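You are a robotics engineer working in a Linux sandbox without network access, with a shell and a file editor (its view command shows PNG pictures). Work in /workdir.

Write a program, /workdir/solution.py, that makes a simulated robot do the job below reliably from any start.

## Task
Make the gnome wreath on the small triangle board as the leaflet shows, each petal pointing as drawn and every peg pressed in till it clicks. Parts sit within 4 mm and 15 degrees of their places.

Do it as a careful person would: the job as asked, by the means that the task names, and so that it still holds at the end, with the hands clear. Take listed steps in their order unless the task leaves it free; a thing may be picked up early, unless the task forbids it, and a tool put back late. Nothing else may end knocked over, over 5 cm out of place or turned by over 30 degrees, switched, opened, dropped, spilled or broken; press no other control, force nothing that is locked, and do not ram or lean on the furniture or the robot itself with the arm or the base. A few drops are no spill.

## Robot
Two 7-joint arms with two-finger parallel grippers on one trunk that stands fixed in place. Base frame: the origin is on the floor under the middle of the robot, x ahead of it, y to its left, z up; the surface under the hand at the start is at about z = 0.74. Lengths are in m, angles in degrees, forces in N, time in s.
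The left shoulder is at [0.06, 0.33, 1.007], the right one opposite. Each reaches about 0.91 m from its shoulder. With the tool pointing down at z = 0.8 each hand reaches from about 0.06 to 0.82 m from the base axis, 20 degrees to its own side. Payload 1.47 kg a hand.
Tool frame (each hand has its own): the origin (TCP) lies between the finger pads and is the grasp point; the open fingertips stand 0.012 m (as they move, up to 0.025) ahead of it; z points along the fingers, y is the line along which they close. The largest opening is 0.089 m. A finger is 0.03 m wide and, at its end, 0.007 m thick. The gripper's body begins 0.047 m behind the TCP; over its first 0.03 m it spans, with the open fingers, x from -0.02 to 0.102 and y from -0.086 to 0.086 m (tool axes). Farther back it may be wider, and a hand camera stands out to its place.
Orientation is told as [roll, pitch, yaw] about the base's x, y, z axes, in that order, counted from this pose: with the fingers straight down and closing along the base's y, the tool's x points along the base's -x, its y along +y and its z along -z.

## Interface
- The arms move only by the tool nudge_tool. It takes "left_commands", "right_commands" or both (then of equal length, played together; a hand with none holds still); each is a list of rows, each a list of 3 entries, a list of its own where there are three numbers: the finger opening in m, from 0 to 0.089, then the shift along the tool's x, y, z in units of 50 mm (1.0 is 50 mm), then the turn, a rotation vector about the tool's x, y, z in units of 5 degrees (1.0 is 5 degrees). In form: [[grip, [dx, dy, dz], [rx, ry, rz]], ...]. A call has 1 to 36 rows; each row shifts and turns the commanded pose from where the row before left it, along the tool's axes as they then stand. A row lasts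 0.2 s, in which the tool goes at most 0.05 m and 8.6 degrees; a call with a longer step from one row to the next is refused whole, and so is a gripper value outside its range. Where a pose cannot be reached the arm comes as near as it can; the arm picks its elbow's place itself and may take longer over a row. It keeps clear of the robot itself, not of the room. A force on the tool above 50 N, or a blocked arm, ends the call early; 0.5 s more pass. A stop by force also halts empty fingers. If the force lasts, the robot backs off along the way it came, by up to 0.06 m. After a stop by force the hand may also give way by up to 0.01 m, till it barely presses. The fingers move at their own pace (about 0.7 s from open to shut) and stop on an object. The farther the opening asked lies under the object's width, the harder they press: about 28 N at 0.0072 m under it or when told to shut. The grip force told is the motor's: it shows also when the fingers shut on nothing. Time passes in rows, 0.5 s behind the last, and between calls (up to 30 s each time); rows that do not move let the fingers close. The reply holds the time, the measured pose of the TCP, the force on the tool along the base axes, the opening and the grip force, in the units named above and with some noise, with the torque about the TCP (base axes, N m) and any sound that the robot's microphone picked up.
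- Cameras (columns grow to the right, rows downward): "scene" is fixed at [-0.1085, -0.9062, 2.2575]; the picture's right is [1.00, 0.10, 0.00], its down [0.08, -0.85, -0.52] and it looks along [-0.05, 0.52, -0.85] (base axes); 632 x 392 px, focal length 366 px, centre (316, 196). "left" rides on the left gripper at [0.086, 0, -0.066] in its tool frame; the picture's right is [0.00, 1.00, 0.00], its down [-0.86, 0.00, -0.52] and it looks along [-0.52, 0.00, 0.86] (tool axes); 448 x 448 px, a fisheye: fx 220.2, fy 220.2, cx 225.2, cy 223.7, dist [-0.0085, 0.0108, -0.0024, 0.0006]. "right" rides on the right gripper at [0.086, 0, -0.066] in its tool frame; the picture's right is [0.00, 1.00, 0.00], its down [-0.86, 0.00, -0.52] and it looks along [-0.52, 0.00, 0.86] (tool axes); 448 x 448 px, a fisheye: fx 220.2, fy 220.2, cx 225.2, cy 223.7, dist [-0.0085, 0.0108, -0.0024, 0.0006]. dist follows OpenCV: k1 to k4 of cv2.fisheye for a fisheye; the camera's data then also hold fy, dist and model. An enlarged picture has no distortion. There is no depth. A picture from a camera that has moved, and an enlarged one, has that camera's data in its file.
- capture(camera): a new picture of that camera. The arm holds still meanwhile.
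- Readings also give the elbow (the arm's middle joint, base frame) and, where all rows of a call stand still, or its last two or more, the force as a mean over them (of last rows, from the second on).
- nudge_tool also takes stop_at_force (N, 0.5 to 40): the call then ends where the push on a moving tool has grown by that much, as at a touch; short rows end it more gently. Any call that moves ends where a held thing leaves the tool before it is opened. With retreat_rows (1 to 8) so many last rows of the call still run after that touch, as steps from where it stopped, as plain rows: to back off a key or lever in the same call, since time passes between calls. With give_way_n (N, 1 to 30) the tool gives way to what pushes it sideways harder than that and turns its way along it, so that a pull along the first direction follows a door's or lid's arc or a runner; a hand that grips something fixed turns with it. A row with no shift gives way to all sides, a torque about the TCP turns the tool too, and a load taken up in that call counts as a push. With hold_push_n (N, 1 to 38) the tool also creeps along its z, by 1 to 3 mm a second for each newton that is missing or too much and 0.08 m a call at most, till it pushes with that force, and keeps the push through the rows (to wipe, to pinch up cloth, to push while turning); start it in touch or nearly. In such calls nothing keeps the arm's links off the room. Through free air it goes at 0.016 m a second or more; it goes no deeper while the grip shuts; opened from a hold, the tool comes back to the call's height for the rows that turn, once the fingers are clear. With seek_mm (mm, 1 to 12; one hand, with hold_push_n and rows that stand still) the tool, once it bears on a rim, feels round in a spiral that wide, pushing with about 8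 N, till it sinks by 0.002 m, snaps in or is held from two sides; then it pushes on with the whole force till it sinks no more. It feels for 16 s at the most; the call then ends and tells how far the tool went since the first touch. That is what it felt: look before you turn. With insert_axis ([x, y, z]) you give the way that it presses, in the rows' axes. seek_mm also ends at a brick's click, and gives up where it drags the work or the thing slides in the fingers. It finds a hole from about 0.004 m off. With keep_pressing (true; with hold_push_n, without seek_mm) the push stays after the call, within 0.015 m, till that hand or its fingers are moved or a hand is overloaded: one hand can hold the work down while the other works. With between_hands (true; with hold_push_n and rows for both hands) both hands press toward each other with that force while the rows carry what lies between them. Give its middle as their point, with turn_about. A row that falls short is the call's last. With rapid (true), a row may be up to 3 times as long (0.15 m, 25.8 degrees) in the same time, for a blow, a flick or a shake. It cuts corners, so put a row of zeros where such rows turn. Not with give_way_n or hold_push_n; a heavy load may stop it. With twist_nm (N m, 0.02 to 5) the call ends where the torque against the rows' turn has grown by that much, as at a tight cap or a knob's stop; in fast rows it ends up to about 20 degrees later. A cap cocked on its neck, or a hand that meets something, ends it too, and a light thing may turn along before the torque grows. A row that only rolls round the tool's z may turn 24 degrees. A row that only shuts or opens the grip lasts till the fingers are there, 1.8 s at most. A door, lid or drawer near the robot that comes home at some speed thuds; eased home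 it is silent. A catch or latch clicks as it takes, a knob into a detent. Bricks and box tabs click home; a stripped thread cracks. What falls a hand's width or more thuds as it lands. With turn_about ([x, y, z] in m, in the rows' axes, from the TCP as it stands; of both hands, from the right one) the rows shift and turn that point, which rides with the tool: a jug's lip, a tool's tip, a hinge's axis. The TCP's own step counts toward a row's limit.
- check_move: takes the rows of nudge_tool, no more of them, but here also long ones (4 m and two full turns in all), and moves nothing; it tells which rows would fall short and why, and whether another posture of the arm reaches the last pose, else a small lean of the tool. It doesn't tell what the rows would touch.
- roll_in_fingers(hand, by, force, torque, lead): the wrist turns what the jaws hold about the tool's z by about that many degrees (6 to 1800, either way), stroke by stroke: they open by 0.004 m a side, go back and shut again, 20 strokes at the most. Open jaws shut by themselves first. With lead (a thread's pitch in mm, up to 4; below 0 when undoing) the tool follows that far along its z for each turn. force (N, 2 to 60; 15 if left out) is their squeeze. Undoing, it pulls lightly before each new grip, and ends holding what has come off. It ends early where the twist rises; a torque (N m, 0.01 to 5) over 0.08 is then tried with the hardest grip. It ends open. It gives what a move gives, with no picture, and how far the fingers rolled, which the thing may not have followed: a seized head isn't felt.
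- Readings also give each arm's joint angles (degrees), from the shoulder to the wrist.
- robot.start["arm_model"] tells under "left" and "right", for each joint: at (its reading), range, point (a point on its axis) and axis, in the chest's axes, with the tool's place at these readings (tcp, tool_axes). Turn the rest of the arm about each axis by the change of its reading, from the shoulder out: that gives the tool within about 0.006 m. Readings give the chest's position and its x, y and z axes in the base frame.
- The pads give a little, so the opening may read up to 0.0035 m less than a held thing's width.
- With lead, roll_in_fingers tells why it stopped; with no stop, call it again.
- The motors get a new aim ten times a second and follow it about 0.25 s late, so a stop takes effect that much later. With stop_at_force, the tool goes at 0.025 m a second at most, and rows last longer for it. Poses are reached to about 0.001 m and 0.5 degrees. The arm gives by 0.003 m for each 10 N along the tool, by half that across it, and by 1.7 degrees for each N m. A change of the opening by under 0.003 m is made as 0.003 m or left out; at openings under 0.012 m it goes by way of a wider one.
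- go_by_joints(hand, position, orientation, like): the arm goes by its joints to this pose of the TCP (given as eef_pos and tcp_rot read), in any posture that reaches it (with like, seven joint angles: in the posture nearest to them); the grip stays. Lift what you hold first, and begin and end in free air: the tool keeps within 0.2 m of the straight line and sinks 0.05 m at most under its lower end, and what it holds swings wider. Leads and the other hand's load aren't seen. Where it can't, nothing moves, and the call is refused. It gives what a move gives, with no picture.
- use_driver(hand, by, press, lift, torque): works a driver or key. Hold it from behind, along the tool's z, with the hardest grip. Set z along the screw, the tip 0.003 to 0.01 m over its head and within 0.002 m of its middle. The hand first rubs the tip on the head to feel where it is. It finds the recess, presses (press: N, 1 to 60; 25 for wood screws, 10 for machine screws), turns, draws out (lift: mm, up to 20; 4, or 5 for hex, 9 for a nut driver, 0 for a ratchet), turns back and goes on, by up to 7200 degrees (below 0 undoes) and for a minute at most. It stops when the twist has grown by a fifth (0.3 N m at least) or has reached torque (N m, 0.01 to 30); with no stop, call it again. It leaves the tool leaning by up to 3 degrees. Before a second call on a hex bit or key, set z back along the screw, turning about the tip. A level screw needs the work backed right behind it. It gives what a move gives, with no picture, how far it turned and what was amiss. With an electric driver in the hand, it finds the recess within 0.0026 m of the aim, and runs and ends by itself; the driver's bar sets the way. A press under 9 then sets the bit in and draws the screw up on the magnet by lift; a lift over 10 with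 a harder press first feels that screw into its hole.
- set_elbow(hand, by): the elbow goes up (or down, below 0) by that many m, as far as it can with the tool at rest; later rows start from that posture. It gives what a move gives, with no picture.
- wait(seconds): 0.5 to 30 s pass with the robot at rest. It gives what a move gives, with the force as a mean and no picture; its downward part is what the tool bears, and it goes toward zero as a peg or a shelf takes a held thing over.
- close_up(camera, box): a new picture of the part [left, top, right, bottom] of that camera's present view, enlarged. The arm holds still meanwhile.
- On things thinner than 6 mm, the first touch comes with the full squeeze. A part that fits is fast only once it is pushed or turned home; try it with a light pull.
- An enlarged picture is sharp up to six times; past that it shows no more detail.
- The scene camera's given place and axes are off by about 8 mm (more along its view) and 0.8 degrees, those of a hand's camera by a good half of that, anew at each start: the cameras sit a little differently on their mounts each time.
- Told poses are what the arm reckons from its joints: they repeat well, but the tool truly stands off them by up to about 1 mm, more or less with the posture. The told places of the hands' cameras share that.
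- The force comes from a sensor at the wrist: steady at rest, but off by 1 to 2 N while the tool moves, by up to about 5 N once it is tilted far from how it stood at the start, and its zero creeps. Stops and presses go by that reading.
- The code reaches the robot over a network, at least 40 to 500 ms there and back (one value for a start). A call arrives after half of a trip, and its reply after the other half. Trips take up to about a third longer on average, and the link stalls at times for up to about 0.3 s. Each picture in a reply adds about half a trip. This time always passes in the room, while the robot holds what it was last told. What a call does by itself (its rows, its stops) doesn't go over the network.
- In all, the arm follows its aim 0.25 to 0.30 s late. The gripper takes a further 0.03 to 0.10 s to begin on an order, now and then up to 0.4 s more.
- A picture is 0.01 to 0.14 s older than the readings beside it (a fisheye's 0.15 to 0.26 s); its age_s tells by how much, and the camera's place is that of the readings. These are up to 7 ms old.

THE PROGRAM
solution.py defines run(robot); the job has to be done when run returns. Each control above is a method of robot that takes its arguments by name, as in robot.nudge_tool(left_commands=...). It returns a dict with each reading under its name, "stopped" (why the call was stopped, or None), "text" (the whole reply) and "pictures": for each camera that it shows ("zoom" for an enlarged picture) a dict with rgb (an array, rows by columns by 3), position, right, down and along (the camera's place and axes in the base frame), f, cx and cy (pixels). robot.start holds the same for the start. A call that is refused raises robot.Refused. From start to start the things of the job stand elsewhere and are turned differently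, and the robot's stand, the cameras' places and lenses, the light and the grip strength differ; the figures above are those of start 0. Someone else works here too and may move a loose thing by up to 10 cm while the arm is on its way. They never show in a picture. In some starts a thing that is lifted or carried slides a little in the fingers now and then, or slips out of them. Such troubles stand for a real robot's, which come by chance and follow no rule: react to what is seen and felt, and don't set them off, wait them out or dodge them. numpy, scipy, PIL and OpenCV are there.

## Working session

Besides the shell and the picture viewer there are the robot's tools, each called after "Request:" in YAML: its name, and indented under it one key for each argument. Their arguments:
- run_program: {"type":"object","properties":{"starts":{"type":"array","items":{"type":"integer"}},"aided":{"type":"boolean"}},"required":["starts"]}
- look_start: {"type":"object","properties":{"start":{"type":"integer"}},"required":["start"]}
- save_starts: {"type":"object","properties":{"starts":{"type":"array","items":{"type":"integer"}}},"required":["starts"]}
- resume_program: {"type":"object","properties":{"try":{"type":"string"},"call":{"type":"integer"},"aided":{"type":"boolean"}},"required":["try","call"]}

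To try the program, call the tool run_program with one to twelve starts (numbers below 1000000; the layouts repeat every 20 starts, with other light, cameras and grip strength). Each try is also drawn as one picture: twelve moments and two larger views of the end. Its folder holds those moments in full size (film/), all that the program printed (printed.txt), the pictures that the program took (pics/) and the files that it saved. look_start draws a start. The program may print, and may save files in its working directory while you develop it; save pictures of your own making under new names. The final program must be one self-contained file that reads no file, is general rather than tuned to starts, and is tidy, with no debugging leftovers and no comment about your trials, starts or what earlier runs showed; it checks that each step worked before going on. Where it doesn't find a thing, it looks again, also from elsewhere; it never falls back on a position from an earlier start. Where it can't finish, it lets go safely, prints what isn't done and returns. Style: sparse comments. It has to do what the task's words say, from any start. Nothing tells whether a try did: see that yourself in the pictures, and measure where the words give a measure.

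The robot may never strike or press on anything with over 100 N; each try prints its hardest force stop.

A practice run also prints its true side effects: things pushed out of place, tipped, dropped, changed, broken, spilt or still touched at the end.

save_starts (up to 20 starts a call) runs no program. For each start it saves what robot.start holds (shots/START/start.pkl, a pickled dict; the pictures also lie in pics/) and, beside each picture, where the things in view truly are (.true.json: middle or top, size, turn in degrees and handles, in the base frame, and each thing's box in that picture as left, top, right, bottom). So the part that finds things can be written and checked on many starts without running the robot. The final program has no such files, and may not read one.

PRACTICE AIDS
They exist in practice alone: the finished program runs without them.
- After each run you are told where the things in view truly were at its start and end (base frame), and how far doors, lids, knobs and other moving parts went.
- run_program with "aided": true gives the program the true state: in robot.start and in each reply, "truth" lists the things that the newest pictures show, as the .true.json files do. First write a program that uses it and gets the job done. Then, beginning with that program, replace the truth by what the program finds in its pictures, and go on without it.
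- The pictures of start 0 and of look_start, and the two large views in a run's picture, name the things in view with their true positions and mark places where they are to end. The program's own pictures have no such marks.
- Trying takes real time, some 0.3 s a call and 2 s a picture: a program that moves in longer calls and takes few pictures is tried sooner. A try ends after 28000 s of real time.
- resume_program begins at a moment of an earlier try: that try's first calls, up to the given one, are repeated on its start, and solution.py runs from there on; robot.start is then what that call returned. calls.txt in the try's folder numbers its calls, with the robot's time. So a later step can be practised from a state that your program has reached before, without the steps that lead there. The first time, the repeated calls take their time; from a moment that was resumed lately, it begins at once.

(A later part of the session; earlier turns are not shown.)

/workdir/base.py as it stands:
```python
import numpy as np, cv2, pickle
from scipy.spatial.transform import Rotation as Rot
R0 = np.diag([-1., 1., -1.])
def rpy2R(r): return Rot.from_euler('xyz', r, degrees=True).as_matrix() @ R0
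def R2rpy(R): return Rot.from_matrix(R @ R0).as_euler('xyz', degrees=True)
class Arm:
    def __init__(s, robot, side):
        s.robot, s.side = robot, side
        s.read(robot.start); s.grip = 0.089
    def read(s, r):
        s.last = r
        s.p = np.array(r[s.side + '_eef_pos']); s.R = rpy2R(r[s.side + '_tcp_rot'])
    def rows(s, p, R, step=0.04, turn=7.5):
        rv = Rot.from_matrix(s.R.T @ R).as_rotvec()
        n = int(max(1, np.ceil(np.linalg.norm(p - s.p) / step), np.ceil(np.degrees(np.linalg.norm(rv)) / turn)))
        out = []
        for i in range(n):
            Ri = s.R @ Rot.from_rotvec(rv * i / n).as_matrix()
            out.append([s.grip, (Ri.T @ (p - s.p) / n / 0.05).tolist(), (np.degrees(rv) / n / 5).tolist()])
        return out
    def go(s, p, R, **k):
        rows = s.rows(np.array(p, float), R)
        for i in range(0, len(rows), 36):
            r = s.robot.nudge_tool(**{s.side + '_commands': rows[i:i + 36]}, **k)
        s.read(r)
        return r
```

View /workdir/tmp/a.png

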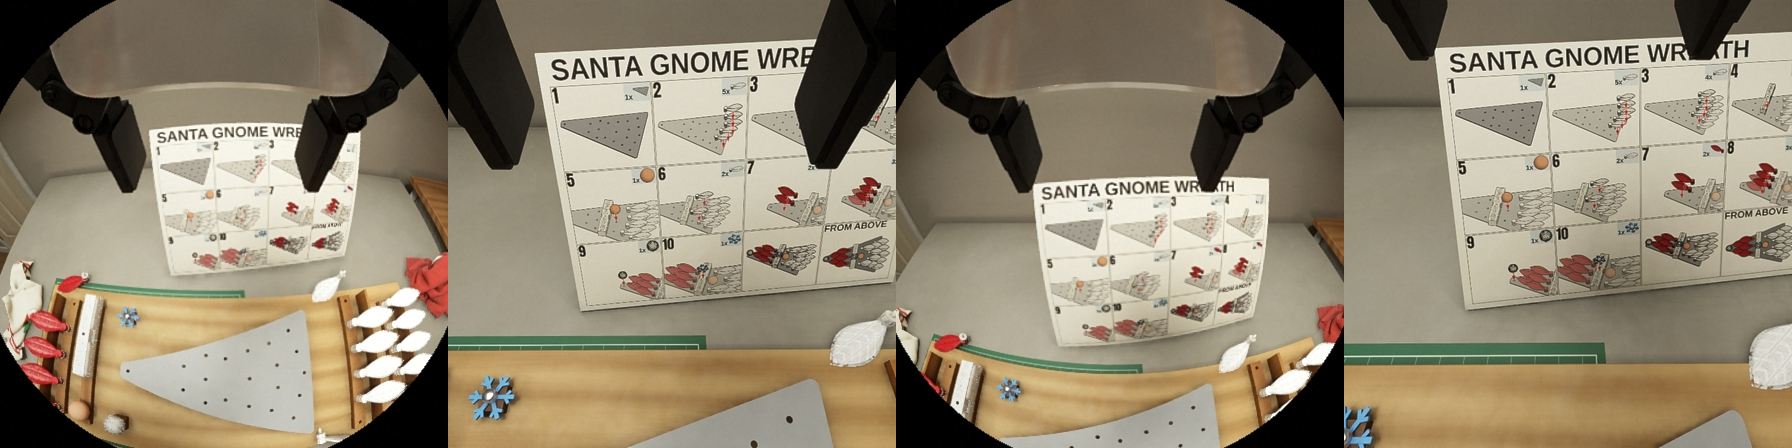

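View /workdir/runs/003_start0/film.png

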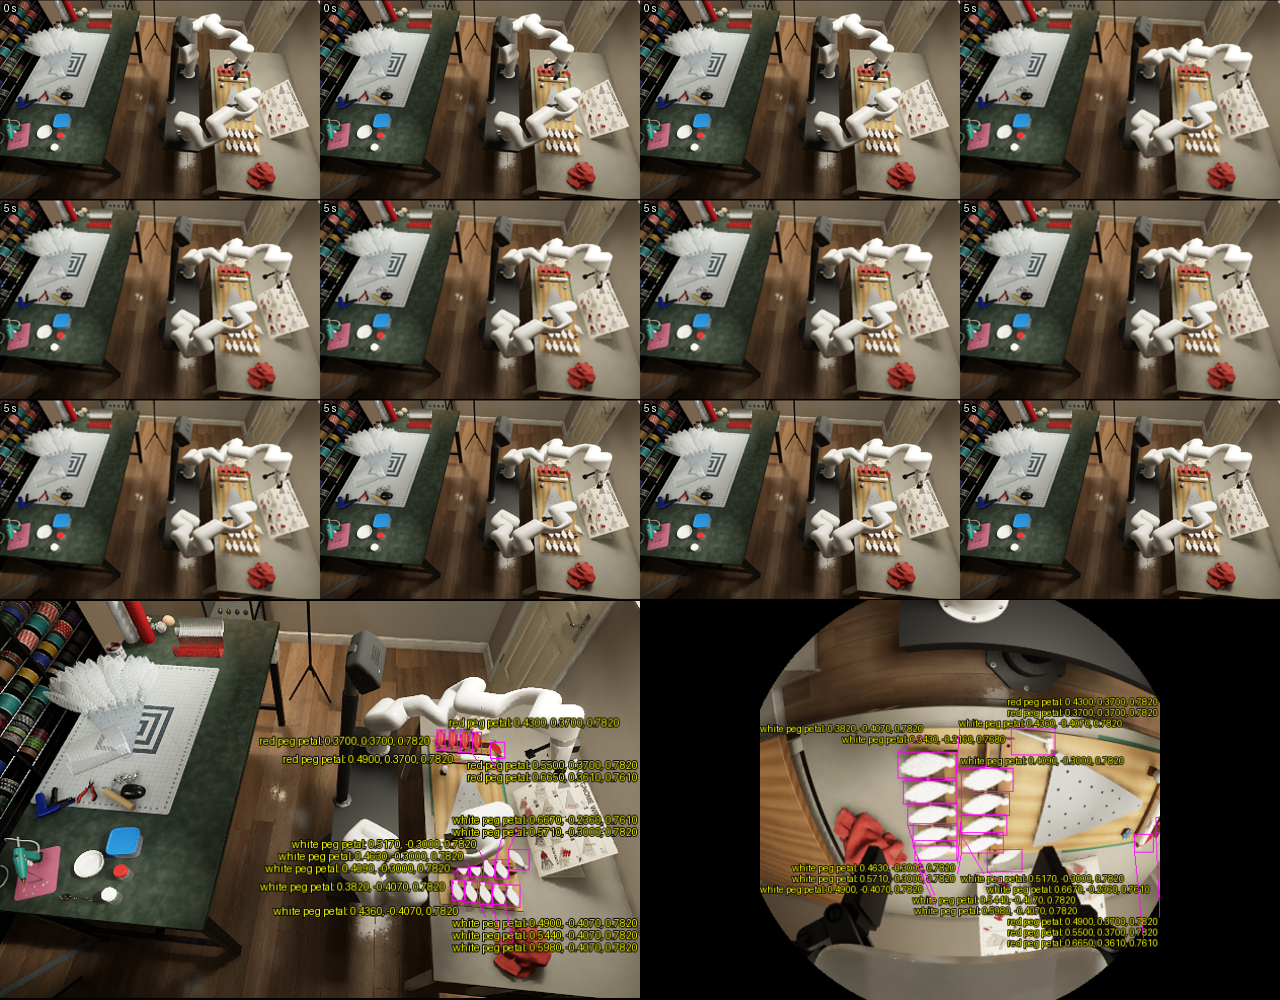

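```bash
cd /workdir; cat base.py > solution.py; cat >> solution.py <<'EOF'
def run(robot):
    L = Arm(robot, 'left'); Rr = Arm(robot, 'right')
    L.go([0.35,0.35,1.05], rpy2R([0,0,0]))
    r = Rr.go([0.70, -0.08, 1.03], rpy2R([0, -33, 0]))
    r = robot.capture(camera='right')
    for y in range(80, 290, 50):
        for x in range(60, 370, 62):
            robot.close_up(camera='right', box=[x,y,x+80,y+80])
EOF
```

```text
(no output)
```

Request:
run_program:
  starts: [0]

```text
start 0: the program ran to its end; ended at 8 s after 28 calls; force stops 0; side effects: none; picture: runs/004_start0/film.png
truly, at the start (base frame, m): white peg petal middle [0.343, -0.216, 0.768], turned -81.0 degrees; white peg petal middle [0.409, -0.3, 0.782], turned -90.0 degrees; white peg petal middle [0.463, -0.3, 0.782], turned -90.0 degrees; white peg petal middle [0.517, -0.3, 0.782], turned -90.0 degrees; white peg petal middle [0.571, -0.3, 0.782], turned -90.0 degrees; white peg petal middle [0.667, -0.236, 0.761], turned 121.0 degrees; white peg petal middle [0.382, -0.407, 0.782], turned -90.0 degrees; white peg petal middle [0.436, -0.407, 0.782], turned -90.0 degrees; white peg petal middle [0.49, -0.407, 0.782], turned -90.0 degrees; white peg petal middle [0.544, -0.407, 0.782], turned -90.0 degrees; white peg petal middle [0.598, -0.407, 0.782], turned -90.0 degrees; red peg petal middle [0.37, 0.37, 0.782], turned -90.0 degrees; red peg petal middle [0.43, 0.37, 0.782], turned -90.0 degrees; red peg petal middle [0.49, 0.37, 0.782], turned -90.0 degrees; red peg petal middle [0.55, 0.37, 0.782], turned -90.0 degrees; red peg petal middle [0.665, 0.361, 0.761], turned -66.0 degrees
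truly, at the end (base frame, m): white peg petal middle [0.343, -0.216, 0.768], turned -81.0 degrees; white peg petal middle [0.409, -0.3, 0.782], turned -90.0 degrees; white peg petal middle [0.463, -0.3, 0.782], turned -90.0 degrees; white peg petal middle [0.517, -0.3, 0.782], turned -90.0 degrees; white peg petal middle [0.571, -0.3, 0.782], turned -90.0 degrees; white peg petal middle [0.667, -0.236, 0.761], turned 121.0 degrees; white peg petal middle [0.382, -0.407, 0.782], turned -90.0 degrees; white peg petal middle [0.436, -0.407, 0.782], turned -90.0 degrees; white peg petal middle [0.49, -0.407, 0.782], turned -90.0 degrees; white peg petal middle [0.544, -0.407, 0.782], turned -90.0 degrees; white peg petal middle [0.598, -0.407, 0.782], turned -90.0 degrees; red peg petal middle [0.37, 0.37, 0.782], turned -90.0 degrees; red peg petal middle [0.43, 0.37, 0.782], turned -90.0 degrees; red peg petal middle [0.49, 0.37, 0.782], turned -90.0 degrees; red peg petal middle [0.55, 0.37, 0.782], turned -90.0 degrees; red peg petal middle [0.665, 0.361, 0.761], turned -66.0 degrees
```

```bash
cd /workdir; cat runs/004_start0/pics/010_zoom.json; echo; cat > stitch.py <<'EOF'
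import cv2,glob,json,numpy as np,sys
d=sys.argv[1]
fs=sorted(glob.glob(d+'/pics/*_zoom.png'))
cams=[json.load(open(f[:-3]+'json')) for f in fs]
c0=json.load(open(sorted(glob.glob(d+'/pics/*_right.json'))[-1]))
B0=np.array([c0['right'],c0['down'],c0['along']])
W,H=2400,2000;F=1500
K0=np.array([[-F,0,W/2],[0,-F,H/2-300],[0,0,1]])
out=np.zeros((H,W,3),np.float32);ws=np.zeros((H,W),np.float32)
for f,c in zip(fs,cams):
    im=cv2.imread(f);B=np.array([c['right'],c['down'],c['along']])
    K=np.array([[c['f'],0,c['cx']-.5],[0,c['f'],c['cy']-.5],[0,0,1]])
    Hm=K0@B0@B.T@np.linalg.inv(K)
    h,w=im.shape[:2]
    wt=np.outer(np.hanning(h),np.hanning(w)).astype(np.float32)**3+1e-9
    a=cv2.warpPerspective(im,Hm,(W,H),flags=cv2.INTER_CUBIC).astype(np.float32);b=cv2.warpPerspective(wt,Hm,(W,H))
    m=b>ws; out[m]=a[m]; ws[m]=b[m]
cv2.imwrite('tmp/leaflet.png',out)
cv2.imwrite('tmp/a.png',cv2.resize(out,None,fx=.4,fy=.4,interpolation=cv2.INTER_AREA))
EOF
python3 stitch.py runs/004_start0
```

```text
{"position": [0.5922, -0.081, 1.0395], "right": [-0.0026, 1.0, 0.0024], "down": [0.4343, -0.001, 0.9008], "along": [0.9008, 0.0033, -0.4343], "f": 735.4, "cx": 748.1, "cy": 459.9, "age_s": 0.168}[ WARN:0@1.848] global loadsave.cpp:1063 imwrite_ Unsupported depth image for selected encoder is fallbacked to CV_8U.
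```

View /workdir/tmp/a.png

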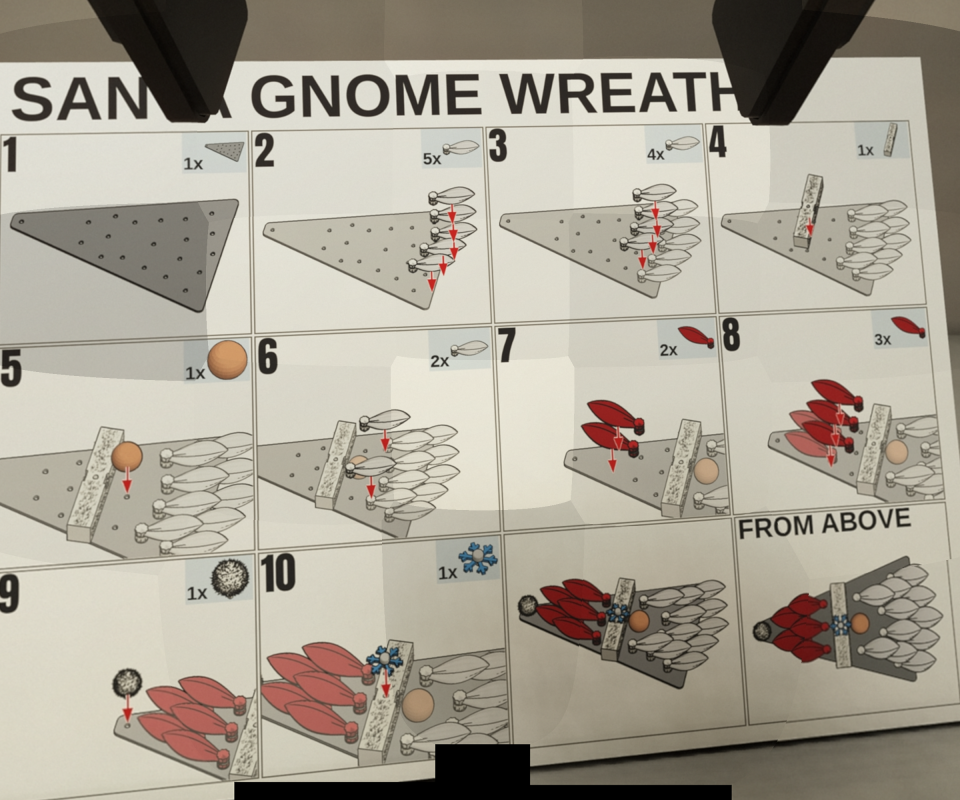

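```bash
cd /workdir; python3 -c "
import cv2,numpy as np
a=cv2.imread('tmp/leaflet.png')
cv2.imwrite('tmp/a.png',cv2.resize(a[1260:1800,1250:2400],None,fx=1.3,fy=1.3,interpolation=cv2.INTER_CUBIC))"
```

```text
(no output)
```

View /workdir/tmp/a.png

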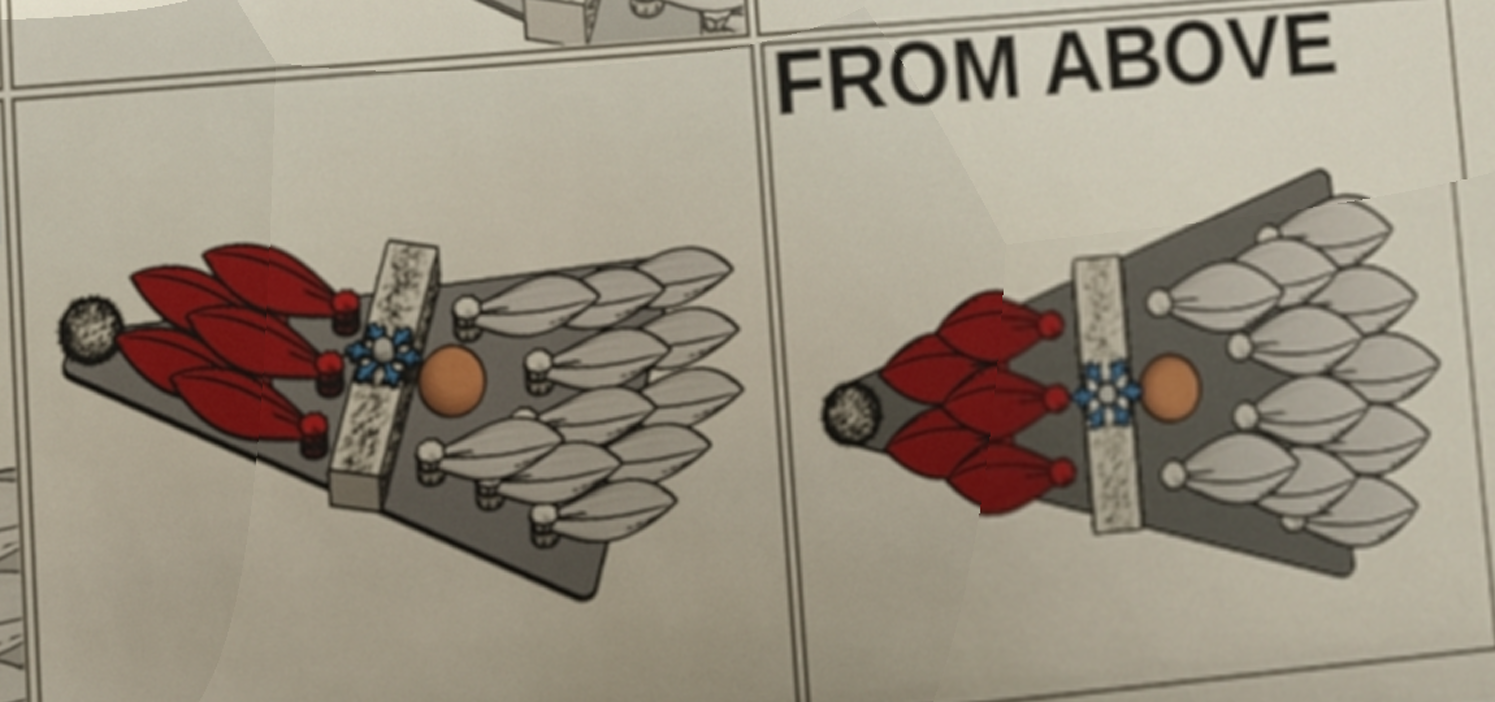

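```bash
cd /workdir; cat >> base.py <<'EOF'
CAMP = np.array([0.086, 0, -0.066]); CAMA = np.array([-0.5175, 0, 0.8557])
def proj(c, P):
    P = np.atleast_2d(P) - c['position']
    x, y, z = P @ c['right'], P @ c['down'], P @ c['along']
    if c.get('model') == 'fisheye':
        r = np.hypot(x, y) + 1e-12; t = np.arctan2(r, z); k = c['dist']
        td = t * (1 + k[0] * t**2 + k[1] * t**4 + k[2] * t**6 + k[3] * t**8)
        return np.c_[c['f'] * td * x / r + c['cx'], c['f'] * td * y / r + c['cy']]
    return np.c_[c['f'] * x / z + c['cx'], c['f'] * y / z + c['cy']]
def camof(a):
    R = a.R
    return dict(position=a.p + R @ CAMP, right=R[:, 1], down=R @ [-0.8557, 0, -0.5175], along=R @ CAMA, f=220.2, cx=225.2, cy=223.7, model='fisheye', dist=[-0.0085, 0.0108, -0.0024, 0.0006])
def view(a, T, rpy, D=0.2, half=50):
    R = rpy2R(rpy)
    a.go(np.array(T) - R @ (CAMP + D * CAMA), R)
    u = proj(camof(a), T)[0]
    return a.robot.close_up(camera=a.side, box=[int(u[0] - half), int(u[1] - half), int(u[0] + half), int(u[1] + half)])
EOF
cat base.py > solution.py; cat >> solution.py <<'EOF'
def run(robot):
    L = Arm(robot, 'left'); Rr = Arm(robot, 'right')
    L.go([0.35,0.35,1.05], rpy2R([0,0,0]))
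    view(Rr,[0.409,-0.29,0.78],[0,25,0],0.24,65)
    view(Rr,[0.409,-0.29,0.78],[0,-25,0],0.24,65)
    view(Rr,[0.343,-0.216,0.768],[0,25,0],0.24,55)
    view(Rr,[0.343,-0.216,0.768],[0,0,-90],0.24,55)
    view(Rr,[0.667,-0.236,0.761],[0,10,0],0.24,55)
    view(Rr,[0.667,-0.236,0.761],[0,-10,-60],0.24,55)
    Rr.go([0.35,-0.35,1.05], rpy2R([0,0,0]))
    view(L,[0.37,0.37,0.78],[0,-25,0],0.24,65)
    view(L,[0.36,0.24,0.78],[0,-25,0],0.24,65)
    view(L,[0.55,0.27,0.78],[0,0,0],0.24,90)
    view(L,[0.55,0.27,0.78],[0,-10,80],0.24,90)
    view(L,[0.58,0.19,0.77],[0,-10,40],0.24,40)
    view(L,[0.665,0.361,0.761],[0,0,0],0.24,55)
EOF
cat > mont.py <<'EOF'
import cv2,glob,sys,numpy as np
fs=sorted(glob.glob(sys.argv[1]));n=int(sys.argv[2]) if len(sys.argv)>2 else 4
s=int(sys.argv[3]) if len(sys.argv)>3 else 448
if len(sys.argv)>5: fs=fs[int(sys.argv[4]):int(sys.argv[5])]
ims=[]
for f in fs:
    i=cv2.imread(f);k=s/max(i.shape[:2]);i=cv2.resize(i,None,fx=k,fy=k,interpolation=cv2.INTER_AREA)
    o=np.zeros((s,s,3),np.uint8);o[:i.shape[0],:i.shape[1]]=i[:s,:s]
    cv2.putText(o,f.split('/')[-1][:-4],(3,14),0,.5,(0,255,255),1);ims.append(o)
while len(ims)%n: ims.append(ims[0]*0)
cv2.imwrite('tmp/a.png',np.vstack([np.hstack(ims[i:i+n]) for i in range(0,len(ims),n)]))
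EOF
```

```text
(no output)
```

Request:
run_program:
  starts: [0]

```text
start 0: the program ran to its end; ended at 33 s after 26 calls; force stops 0; side effects: none; picture: runs/005_start0/film.png
truly, at the start (base frame, m): white peg petal middle [0.343, -0.216, 0.768], turned -81.0 degrees; white peg petal middle [0.409, -0.3, 0.782], turned -90.0 degrees; white peg petal middle [0.463, -0.3, 0.782], turned -90.0 degrees; white peg petal middle [0.517, -0.3, 0.782], turned -90.0 degrees; white peg petal middle [0.571, -0.3, 0.782], turned -90.0 degrees; white peg petal middle [0.667, -0.236, 0.761], turned 121.0 degrees; white peg petal middle [0.382, -0.407, 0.782], turned -90.0 degrees; white peg petal middle [0.436, -0.407, 0.782], turned -90.0 degrees; white peg petal middle [0.49, -0.407, 0.782], turned -90.0 degrees; white peg petal middle [0.544, -0.407, 0.782], turned -90.0 degrees; white peg petal middle [0.598, -0.407, 0.782], turned -90.0 degrees; red peg petal middle [0.37, 0.37, 0.782], turned -90.0 degrees; red peg petal middle [0.43, 0.37, 0.782], turned -90.0 degrees; red peg petal middle [0.49, 0.37, 0.782], turned -90.0 degrees; red peg petal middle [0.55, 0.37, 0.782], turned -90.0 degrees; red peg petal middle [0.665, 0.361, 0.761], turned -66.0 degrees
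truly, at the end (base frame, m): white peg petal middle [0.343, -0.216, 0.768], turned -81.0 degrees; white peg petal middle [0.409, -0.3, 0.782], turned -90.0 degrees; white peg petal middle [0.463, -0.3, 0.782], turned -90.0 degrees; white peg petal middle [0.517, -0.3, 0.782], turned -90.0 degrees; white peg petal middle [0.571, -0.3, 0.782], turned -90.0 degrees; white peg petal middle [0.667, -0.236, 0.761], turned 121.0 degrees; white peg petal middle [0.382, -0.407, 0.782], turned -90.0 degrees; white peg petal middle [0.436, -0.407, 0.782], turned -90.0 degrees; white peg petal middle [0.49, -0.407, 0.782], turned -90.0 degrees; white peg petal middle [0.544, -0.407, 0.782], turned -90.0 degrees; white peg petal middle [0.598, -0.407, 0.782], turned -90.0 degrees; red peg petal middle [0.37, 0.37, 0.782], turned -90.0 degrees; red peg petal middle [0.43, 0.37, 0.782], turned -90.0 degrees; red peg petal middle [0.49, 0.37, 0.782], turned -90.0 degrees; red peg petal middle [0.55, 0.37, 0.782], turned -90.0 degrees; red peg petal middle [0.665, 0.361, 0.761], turned -66.0 degrees
```

```bash
cd /workdir; python3 mont.py 'runs/005_start0/pics/*zoom.png' 4
```

```text
(no output)
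```

View /workdir/tmp/a.png

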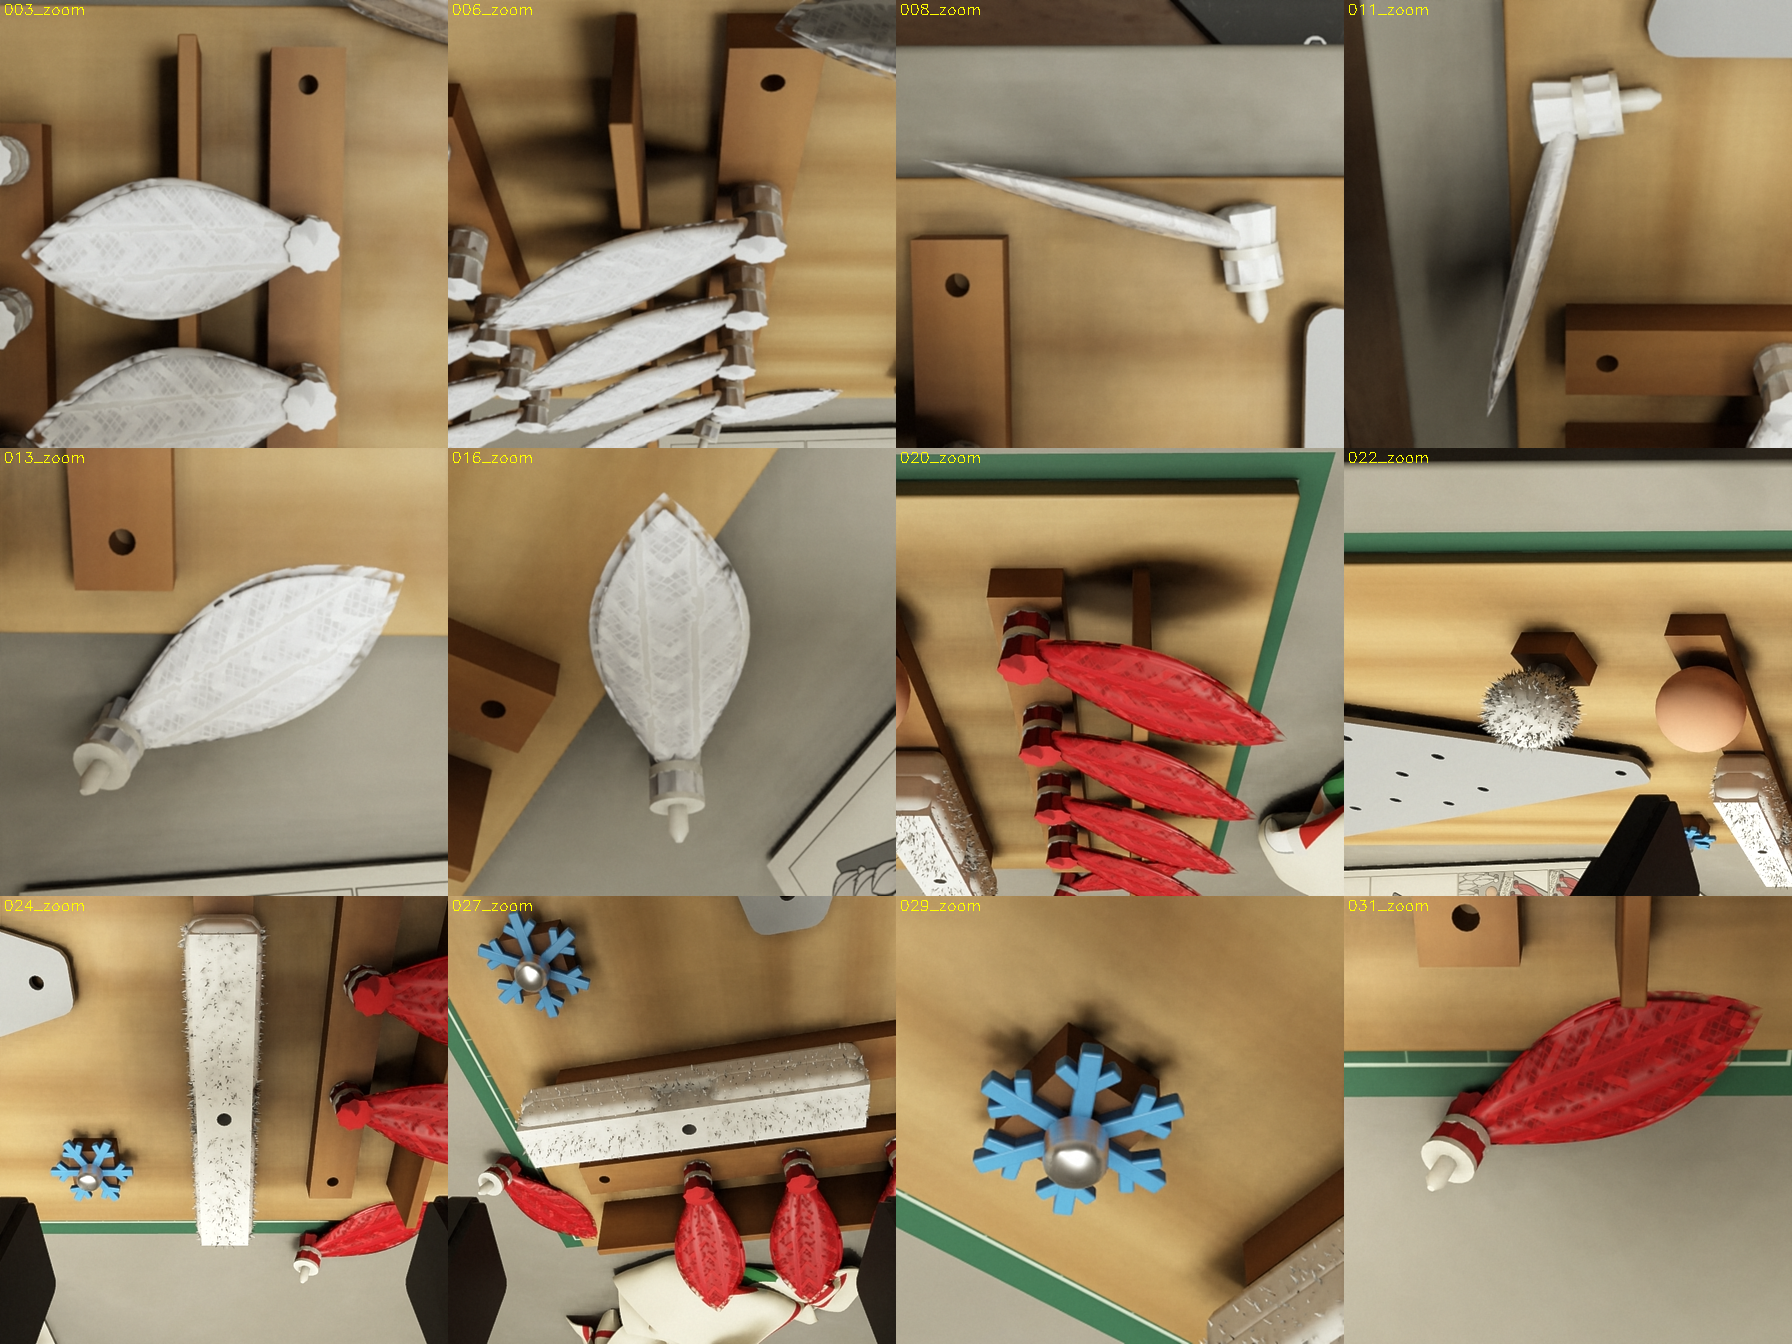

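```bash
cd /workdir; cat >> base.py <<'EOF'
def settle(a):
    a.read(a.robot.wait(seconds=0.5))
def view2(a, T, rpy, D=0.2, half=50):
    R = rpy2R(rpy)
    a.go(np.array(T) - R @ (CAMP + D * CAMA), R); settle(a)
    u = proj(camof(a), T)[0]
    r = a.robot.close_up(camera=a.side, box=[int(u[0] - half), int(u[1] - half), int(u[0] + half), int(u[1] + half)])
    c = dict(r['pictures']['zoom']); c['side'] = a.side; c['p'] = a.p; c['R'] = a.R; c['q'] = a.last[a.side + '_joint angles']
    c['want'] = (np.array(T) - R @ (CAMP + D * CAMA), R)
    return c
EOF
cat base.py > solution.py; cat >> solution.py <<'EOF'
def run(robot):
    L = Arm(robot, 'left'); Rr = Arm(robot, 'right')
    L.go([0.35,0.38,1.05], rpy2R([0,0,0]))
    out=[]
    T=[0.49,-0.02,0.765]
    for rpy in ([0,25,0],[0,0,0],[0,0,-45],[0,0,-90],[-25,0,-90],[25,10,-90],[0,30,-90],[0,10,-135],[0,10,-180],[0,10,-90]):
        out.append(view2(Rr,T,rpy,0.28,135))
    Rr.go([0.35,-0.38,1.05], rpy2R([0,0,-45]))
    for rpy in ([0,25,0],[0,0,0],[0,0,45],[0,0,90],[25,0,90],[-25,10,90],[0,30,90],[0,10,135],[0,10,180],[0,10,90]):
        out.append(view2(L,T,rpy,0.28,135))
    pickle.dump(out,open('views.pkl','wb'))
EOF
```

```text
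(no output)
```

Request:
run_program:
  starts: [0]

```text
start 0: the program ran to its end; ended at 75 s after 62 calls; force stops 0; side effects: none; picture: runs/006_start0/film.png
truly, at the start (base frame, m): white peg petal middle [0.343, -0.216, 0.768], turned -81.0 degrees; white peg petal middle [0.409, -0.3, 0.782], turned -90.0 degrees; white peg petal middle [0.463, -0.3, 0.782], turned -90.0 degrees; white peg petal middle [0.517, -0.3, 0.782], turned -90.0 degrees; white peg petal middle [0.571, -0.3, 0.782], turned -90.0 degrees; white peg petal middle [0.667, -0.236, 0.761], turned 121.0 degrees; white peg petal middle [0.382, -0.407, 0.782], turned -90.0 degrees; white peg petal middle [0.436, -0.407, 0.782], turned -90.0 degrees; white peg petal middle [0.49, -0.407, 0.782], turned -90.0 degrees; white peg petal middle [0.544, -0.407, 0.782], turned -90.0 degrees; white peg petal middle [0.598, -0.407, 0.782], turned -90.0 degrees; red peg petal middle [0.37, 0.37, 0.782], turned -90.0 degrees; red peg petal middle [0.43, 0.37, 0.782], turned -90.0 degrees; red peg petal middle [0.49, 0.37, 0.782], turned -90.0 degrees; red peg petal middle [0.55, 0.37, 0.782], turned -90.0 degrees; red peg petal middle [0.665, 0.361, 0.761], turned -66.0 degrees
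truly, at the end (base frame, m): white peg petal middle [0.343, -0.216, 0.768], turned -81.0 degrees; white peg petal middle [0.409, -0.3, 0.782], turned -90.0 degrees; white peg petal middle [0.463, -0.3, 0.782], turned -90.0 degrees; white peg petal middle [0.517, -0.3, 0.782], turned -90.0 degrees; white peg petal middle [0.571, -0.3, 0.782], turned -90.0 degrees; white peg petal middle [0.667, -0.236, 0.761], turned 121.0 degrees; white peg petal middle [0.382, -0.407, 0.782], turned -90.0 degrees; white peg petal middle [0.436, -0.407, 0.782], turned -90.0 degrees; white peg petal middle [0.49, -0.407, 0.782], turned -90.0 degrees; white peg petal middle [0.544, -0.407, 0.782], turned -90.0 degrees; white peg petal middle [0.598, -0.407, 0.782], turned -90.0 degrees; red peg petal middle [0.37, 0.37, 0.782], turned -90.0 degrees; red peg petal middle [0.43, 0.37, 0.782], turned -90.0 degrees; red peg petal middle [0.49, 0.37, 0.782], turned -90.0 degrees; red peg petal middle [0.55, 0.37, 0.782], turned -90.0 degrees; red peg petal middle [0.665, 0.361, 0.761], turned -66.0 degrees
```

```bash
cd /workdir; ls runs/006_start0; python3 mont.py 'runs/006_start0/pics/*zoom.png' 5 300; python3 -c "
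from base import *
import glob
V=pickle.load(open(glob.glob('runs/006_start0/**/views.pkl',recursive=True)[0],'rb'))
for c in V:
    B=np.array([c['right'],c['down'],c['along']])
    print(c['side'],np.round((c['p']-c['want'][0])*1000,1),np.round(np.degrees(Rot.from_matrix(c['R']@c['want'][1].T).as_rotvec()),2),np.round(c['R'].T@(c['position']-c['p']),4),np.round(c['R'].T@c['along'],4),c['f'],c['cx'],c['cy'],c['q'])
"
```

```text
calls.txt
film
film.png
pics
printed.txt
solution.py
views.pkl
right [-0.1  0.3  0.9] [-0.   0.   0.1] [ 0.0863 -0.0006 -0.0671] [-0.5188  0.0024  0.8548] 267.6 226.6 225.4 [59.0, 46.0, -52.0, 67.0, 40.1, 106.5, -167.7]
right [ 0.5  0.2 -0.9] [-0.1 -0.2 -0.3] [ 0.086  -0.0007 -0.0673] [-0.5174  0.0012  0.8557] 267.9 224.3 225.4 [113.0, 18.3, -79.0, 116.1, 20.4, 61.7, -155.0]
right [ 0.1 -0.5  0.3] [0.07 0.07 0.4 ] [ 0.0856  0.0001 -0.0672] [-5.17e-01  5.00e-04  8.56e-01] 267.9 224.3 225.4 [105.3, 33.3, -76.2, 105.3, 34.8, 69.8, -117.3]
right [-0.3  0.3  0.1] [ 0.   0.1 -0.3] [ 0.0859  0.0002 -0.067 ] [-5.152e-01  5.000e-04  8.570e-01] 267.9 224.3 225.4 [95.1, 44.9, -75.5, 93.2, 44.5, 77.7, -76.5]
right [-7.5  0.2  2.5] [ 0.1 -2.3 -0. ] [ 0.086   0.     -0.0673] [-5.153e-01  5.000e-04  8.571e-01] 268.1 224.3 223.1 [40.9, 67.1, -48.0, 24.4, 53.3, 116.5, -64.3]
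right [ 0.2 -0.3 -1.2] [-0.   -0.3  -0.15] [ 0.0859  0.0009 -0.0668] [-5.159e-01  2.000e-04  8.568e-01] 267.6 226.6 225.4 [141.9, 44.0, -98.1, 135.6, 55.8, 36.8, -78.8]
right [ 1.   0.5 -0.5] [0.   0.26 0.15] [ 0.0865  0.0004 -0.0673] [-0.5161  0.0012  0.8565] 268.1 224.3 223.1 [98.9, 12.9, -79.9, 122.0, 51.3, 56.7, -99.6]
right [ 0.2 -0.4 -0.3] [0.  0.  0.2] [ 0.0866  0.0006 -0.0673] [-0.5155 -0.0012  0.8569] 267.6 226.6 225.4 [102.1, 38.4, -81.3, 106.9, 47.1, 63.7, -39.8]
right [-0.6 -0.   1.3] [ 0.1  -0.2  -0.08] [ 0.087   0.0005 -0.0668] [-0.5158 -0.0018  0.8567] 267.9 224.3 225.4 [104.1, 48.9, -88.2, 106.0, 49.8, 68.0, 3.2]
right [ 0.   0.2 -0.7] [-0.1 -0.  -0. ] [ 0.0859  0.0007 -0.0672] [-5.158e-01  7.000e-04  8.568e-01] 267.9 224.3 225.4 [96.4, 29.6, -72.4, 105.6, 41.1, 65.8, -80.3]
left [-0.4 -0.7  0.4] [ 0.09  0.1  -0.34] [ 0.0862 -0.0005 -0.0656] [-0.5185  0.0019  0.8551] 268.1 224.3 223.1 [43.9, 43.5, -21.5, 58.9, 25.3, 102.8, -154.6]
left [ 0.   0.6 -0.7] [-0.1  0.1  0.3] [ 0.086  -0.001  -0.0654] [-0.5181  0.001   0.8554] 267.4 226.6 223.1 [67.1, 10.1, -25.3, 110.7, 5.1, 60.3, -140.2]
left [-0.2 -0.4  0. ] [ 0.14 -0.   -0.2 ] [ 0.0867 -0.0006 -0.0655] [-5.181e-01 -5.000e-04  8.553e-01] 267.9 224.3 225.4 [72.0, 19.3, -30.7, 99.8, 10.8, 63.9, -97.3]
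left [-0.7  0.   0.3] [-0.  -0.1  0. ] [ 0.0872 -0.0005 -0.0655] [-0.5188 -0.0018  0.8549] 267.6 226.6 225.4 [72.2, 29.6, -36.8, 87.8, 18.4, 68.7, -57.6]
left [-17.4   0.7   3.8] [ 0.1  -6.1  -0.01] [ 0.0873 -0.0007 -0.0656] [-0.5184 -0.0013  0.8551] 268.1 224.3 223.1 [41.1, 63.6, -24.3, 26.1, 31.6, 108.5, -57.5]
left [1.5 0.2 0. ] [-0.4   0.2   0.06] [ 0.0872  0.0004 -0.0653] [-0.5181 -0.0028  0.8552] 268.1 224.3 223.1 [102.3, -0.2, -53.4, 132.1, -28.2, 26.7, -15.8]
left [-0.5 -0.2  0.4] [ 0.2  -0.26  0.05] [ 0.0868 -0.0002 -0.0652] [-0.5187 -0.0021  0.855 ] 267.9 224.3 225.4 [89.2, 10.9, -64.3, 119.9, 48.6, 51.6, -93.7]
left [-0.   0.4 -0.3] [-0.07 -0.07 -0.1 ] [ 0.087   0.0002 -0.0653] [-0.5176 -0.0016  0.8556] 267.9 224.3 225.4 [95.9, 33.5, -69.4, 101.9, 39.2, 60.0, -30.8]
left [-0.4 -0.2 -0.2] [-0.   0.2  0.1] [ 0.0865  0.0007 -0.0657] [-0.5161 -0.0025  0.8566] 267.2 224.3 227.7 [99.9, 43.0, -78.3, 100.2, 41.6, 64.9, 12.3]
left [ 0.5 -0.4  0.6] [ 0.2  -0.2   0.03] [ 0.0868 -0.0001 -0.0656] [-0.5185 -0.0012  0.8551] 267.8 222.0 225.4 [87.8, 27.2, -58.7, 100.2, 35.2, 63.5, -72.4]
```

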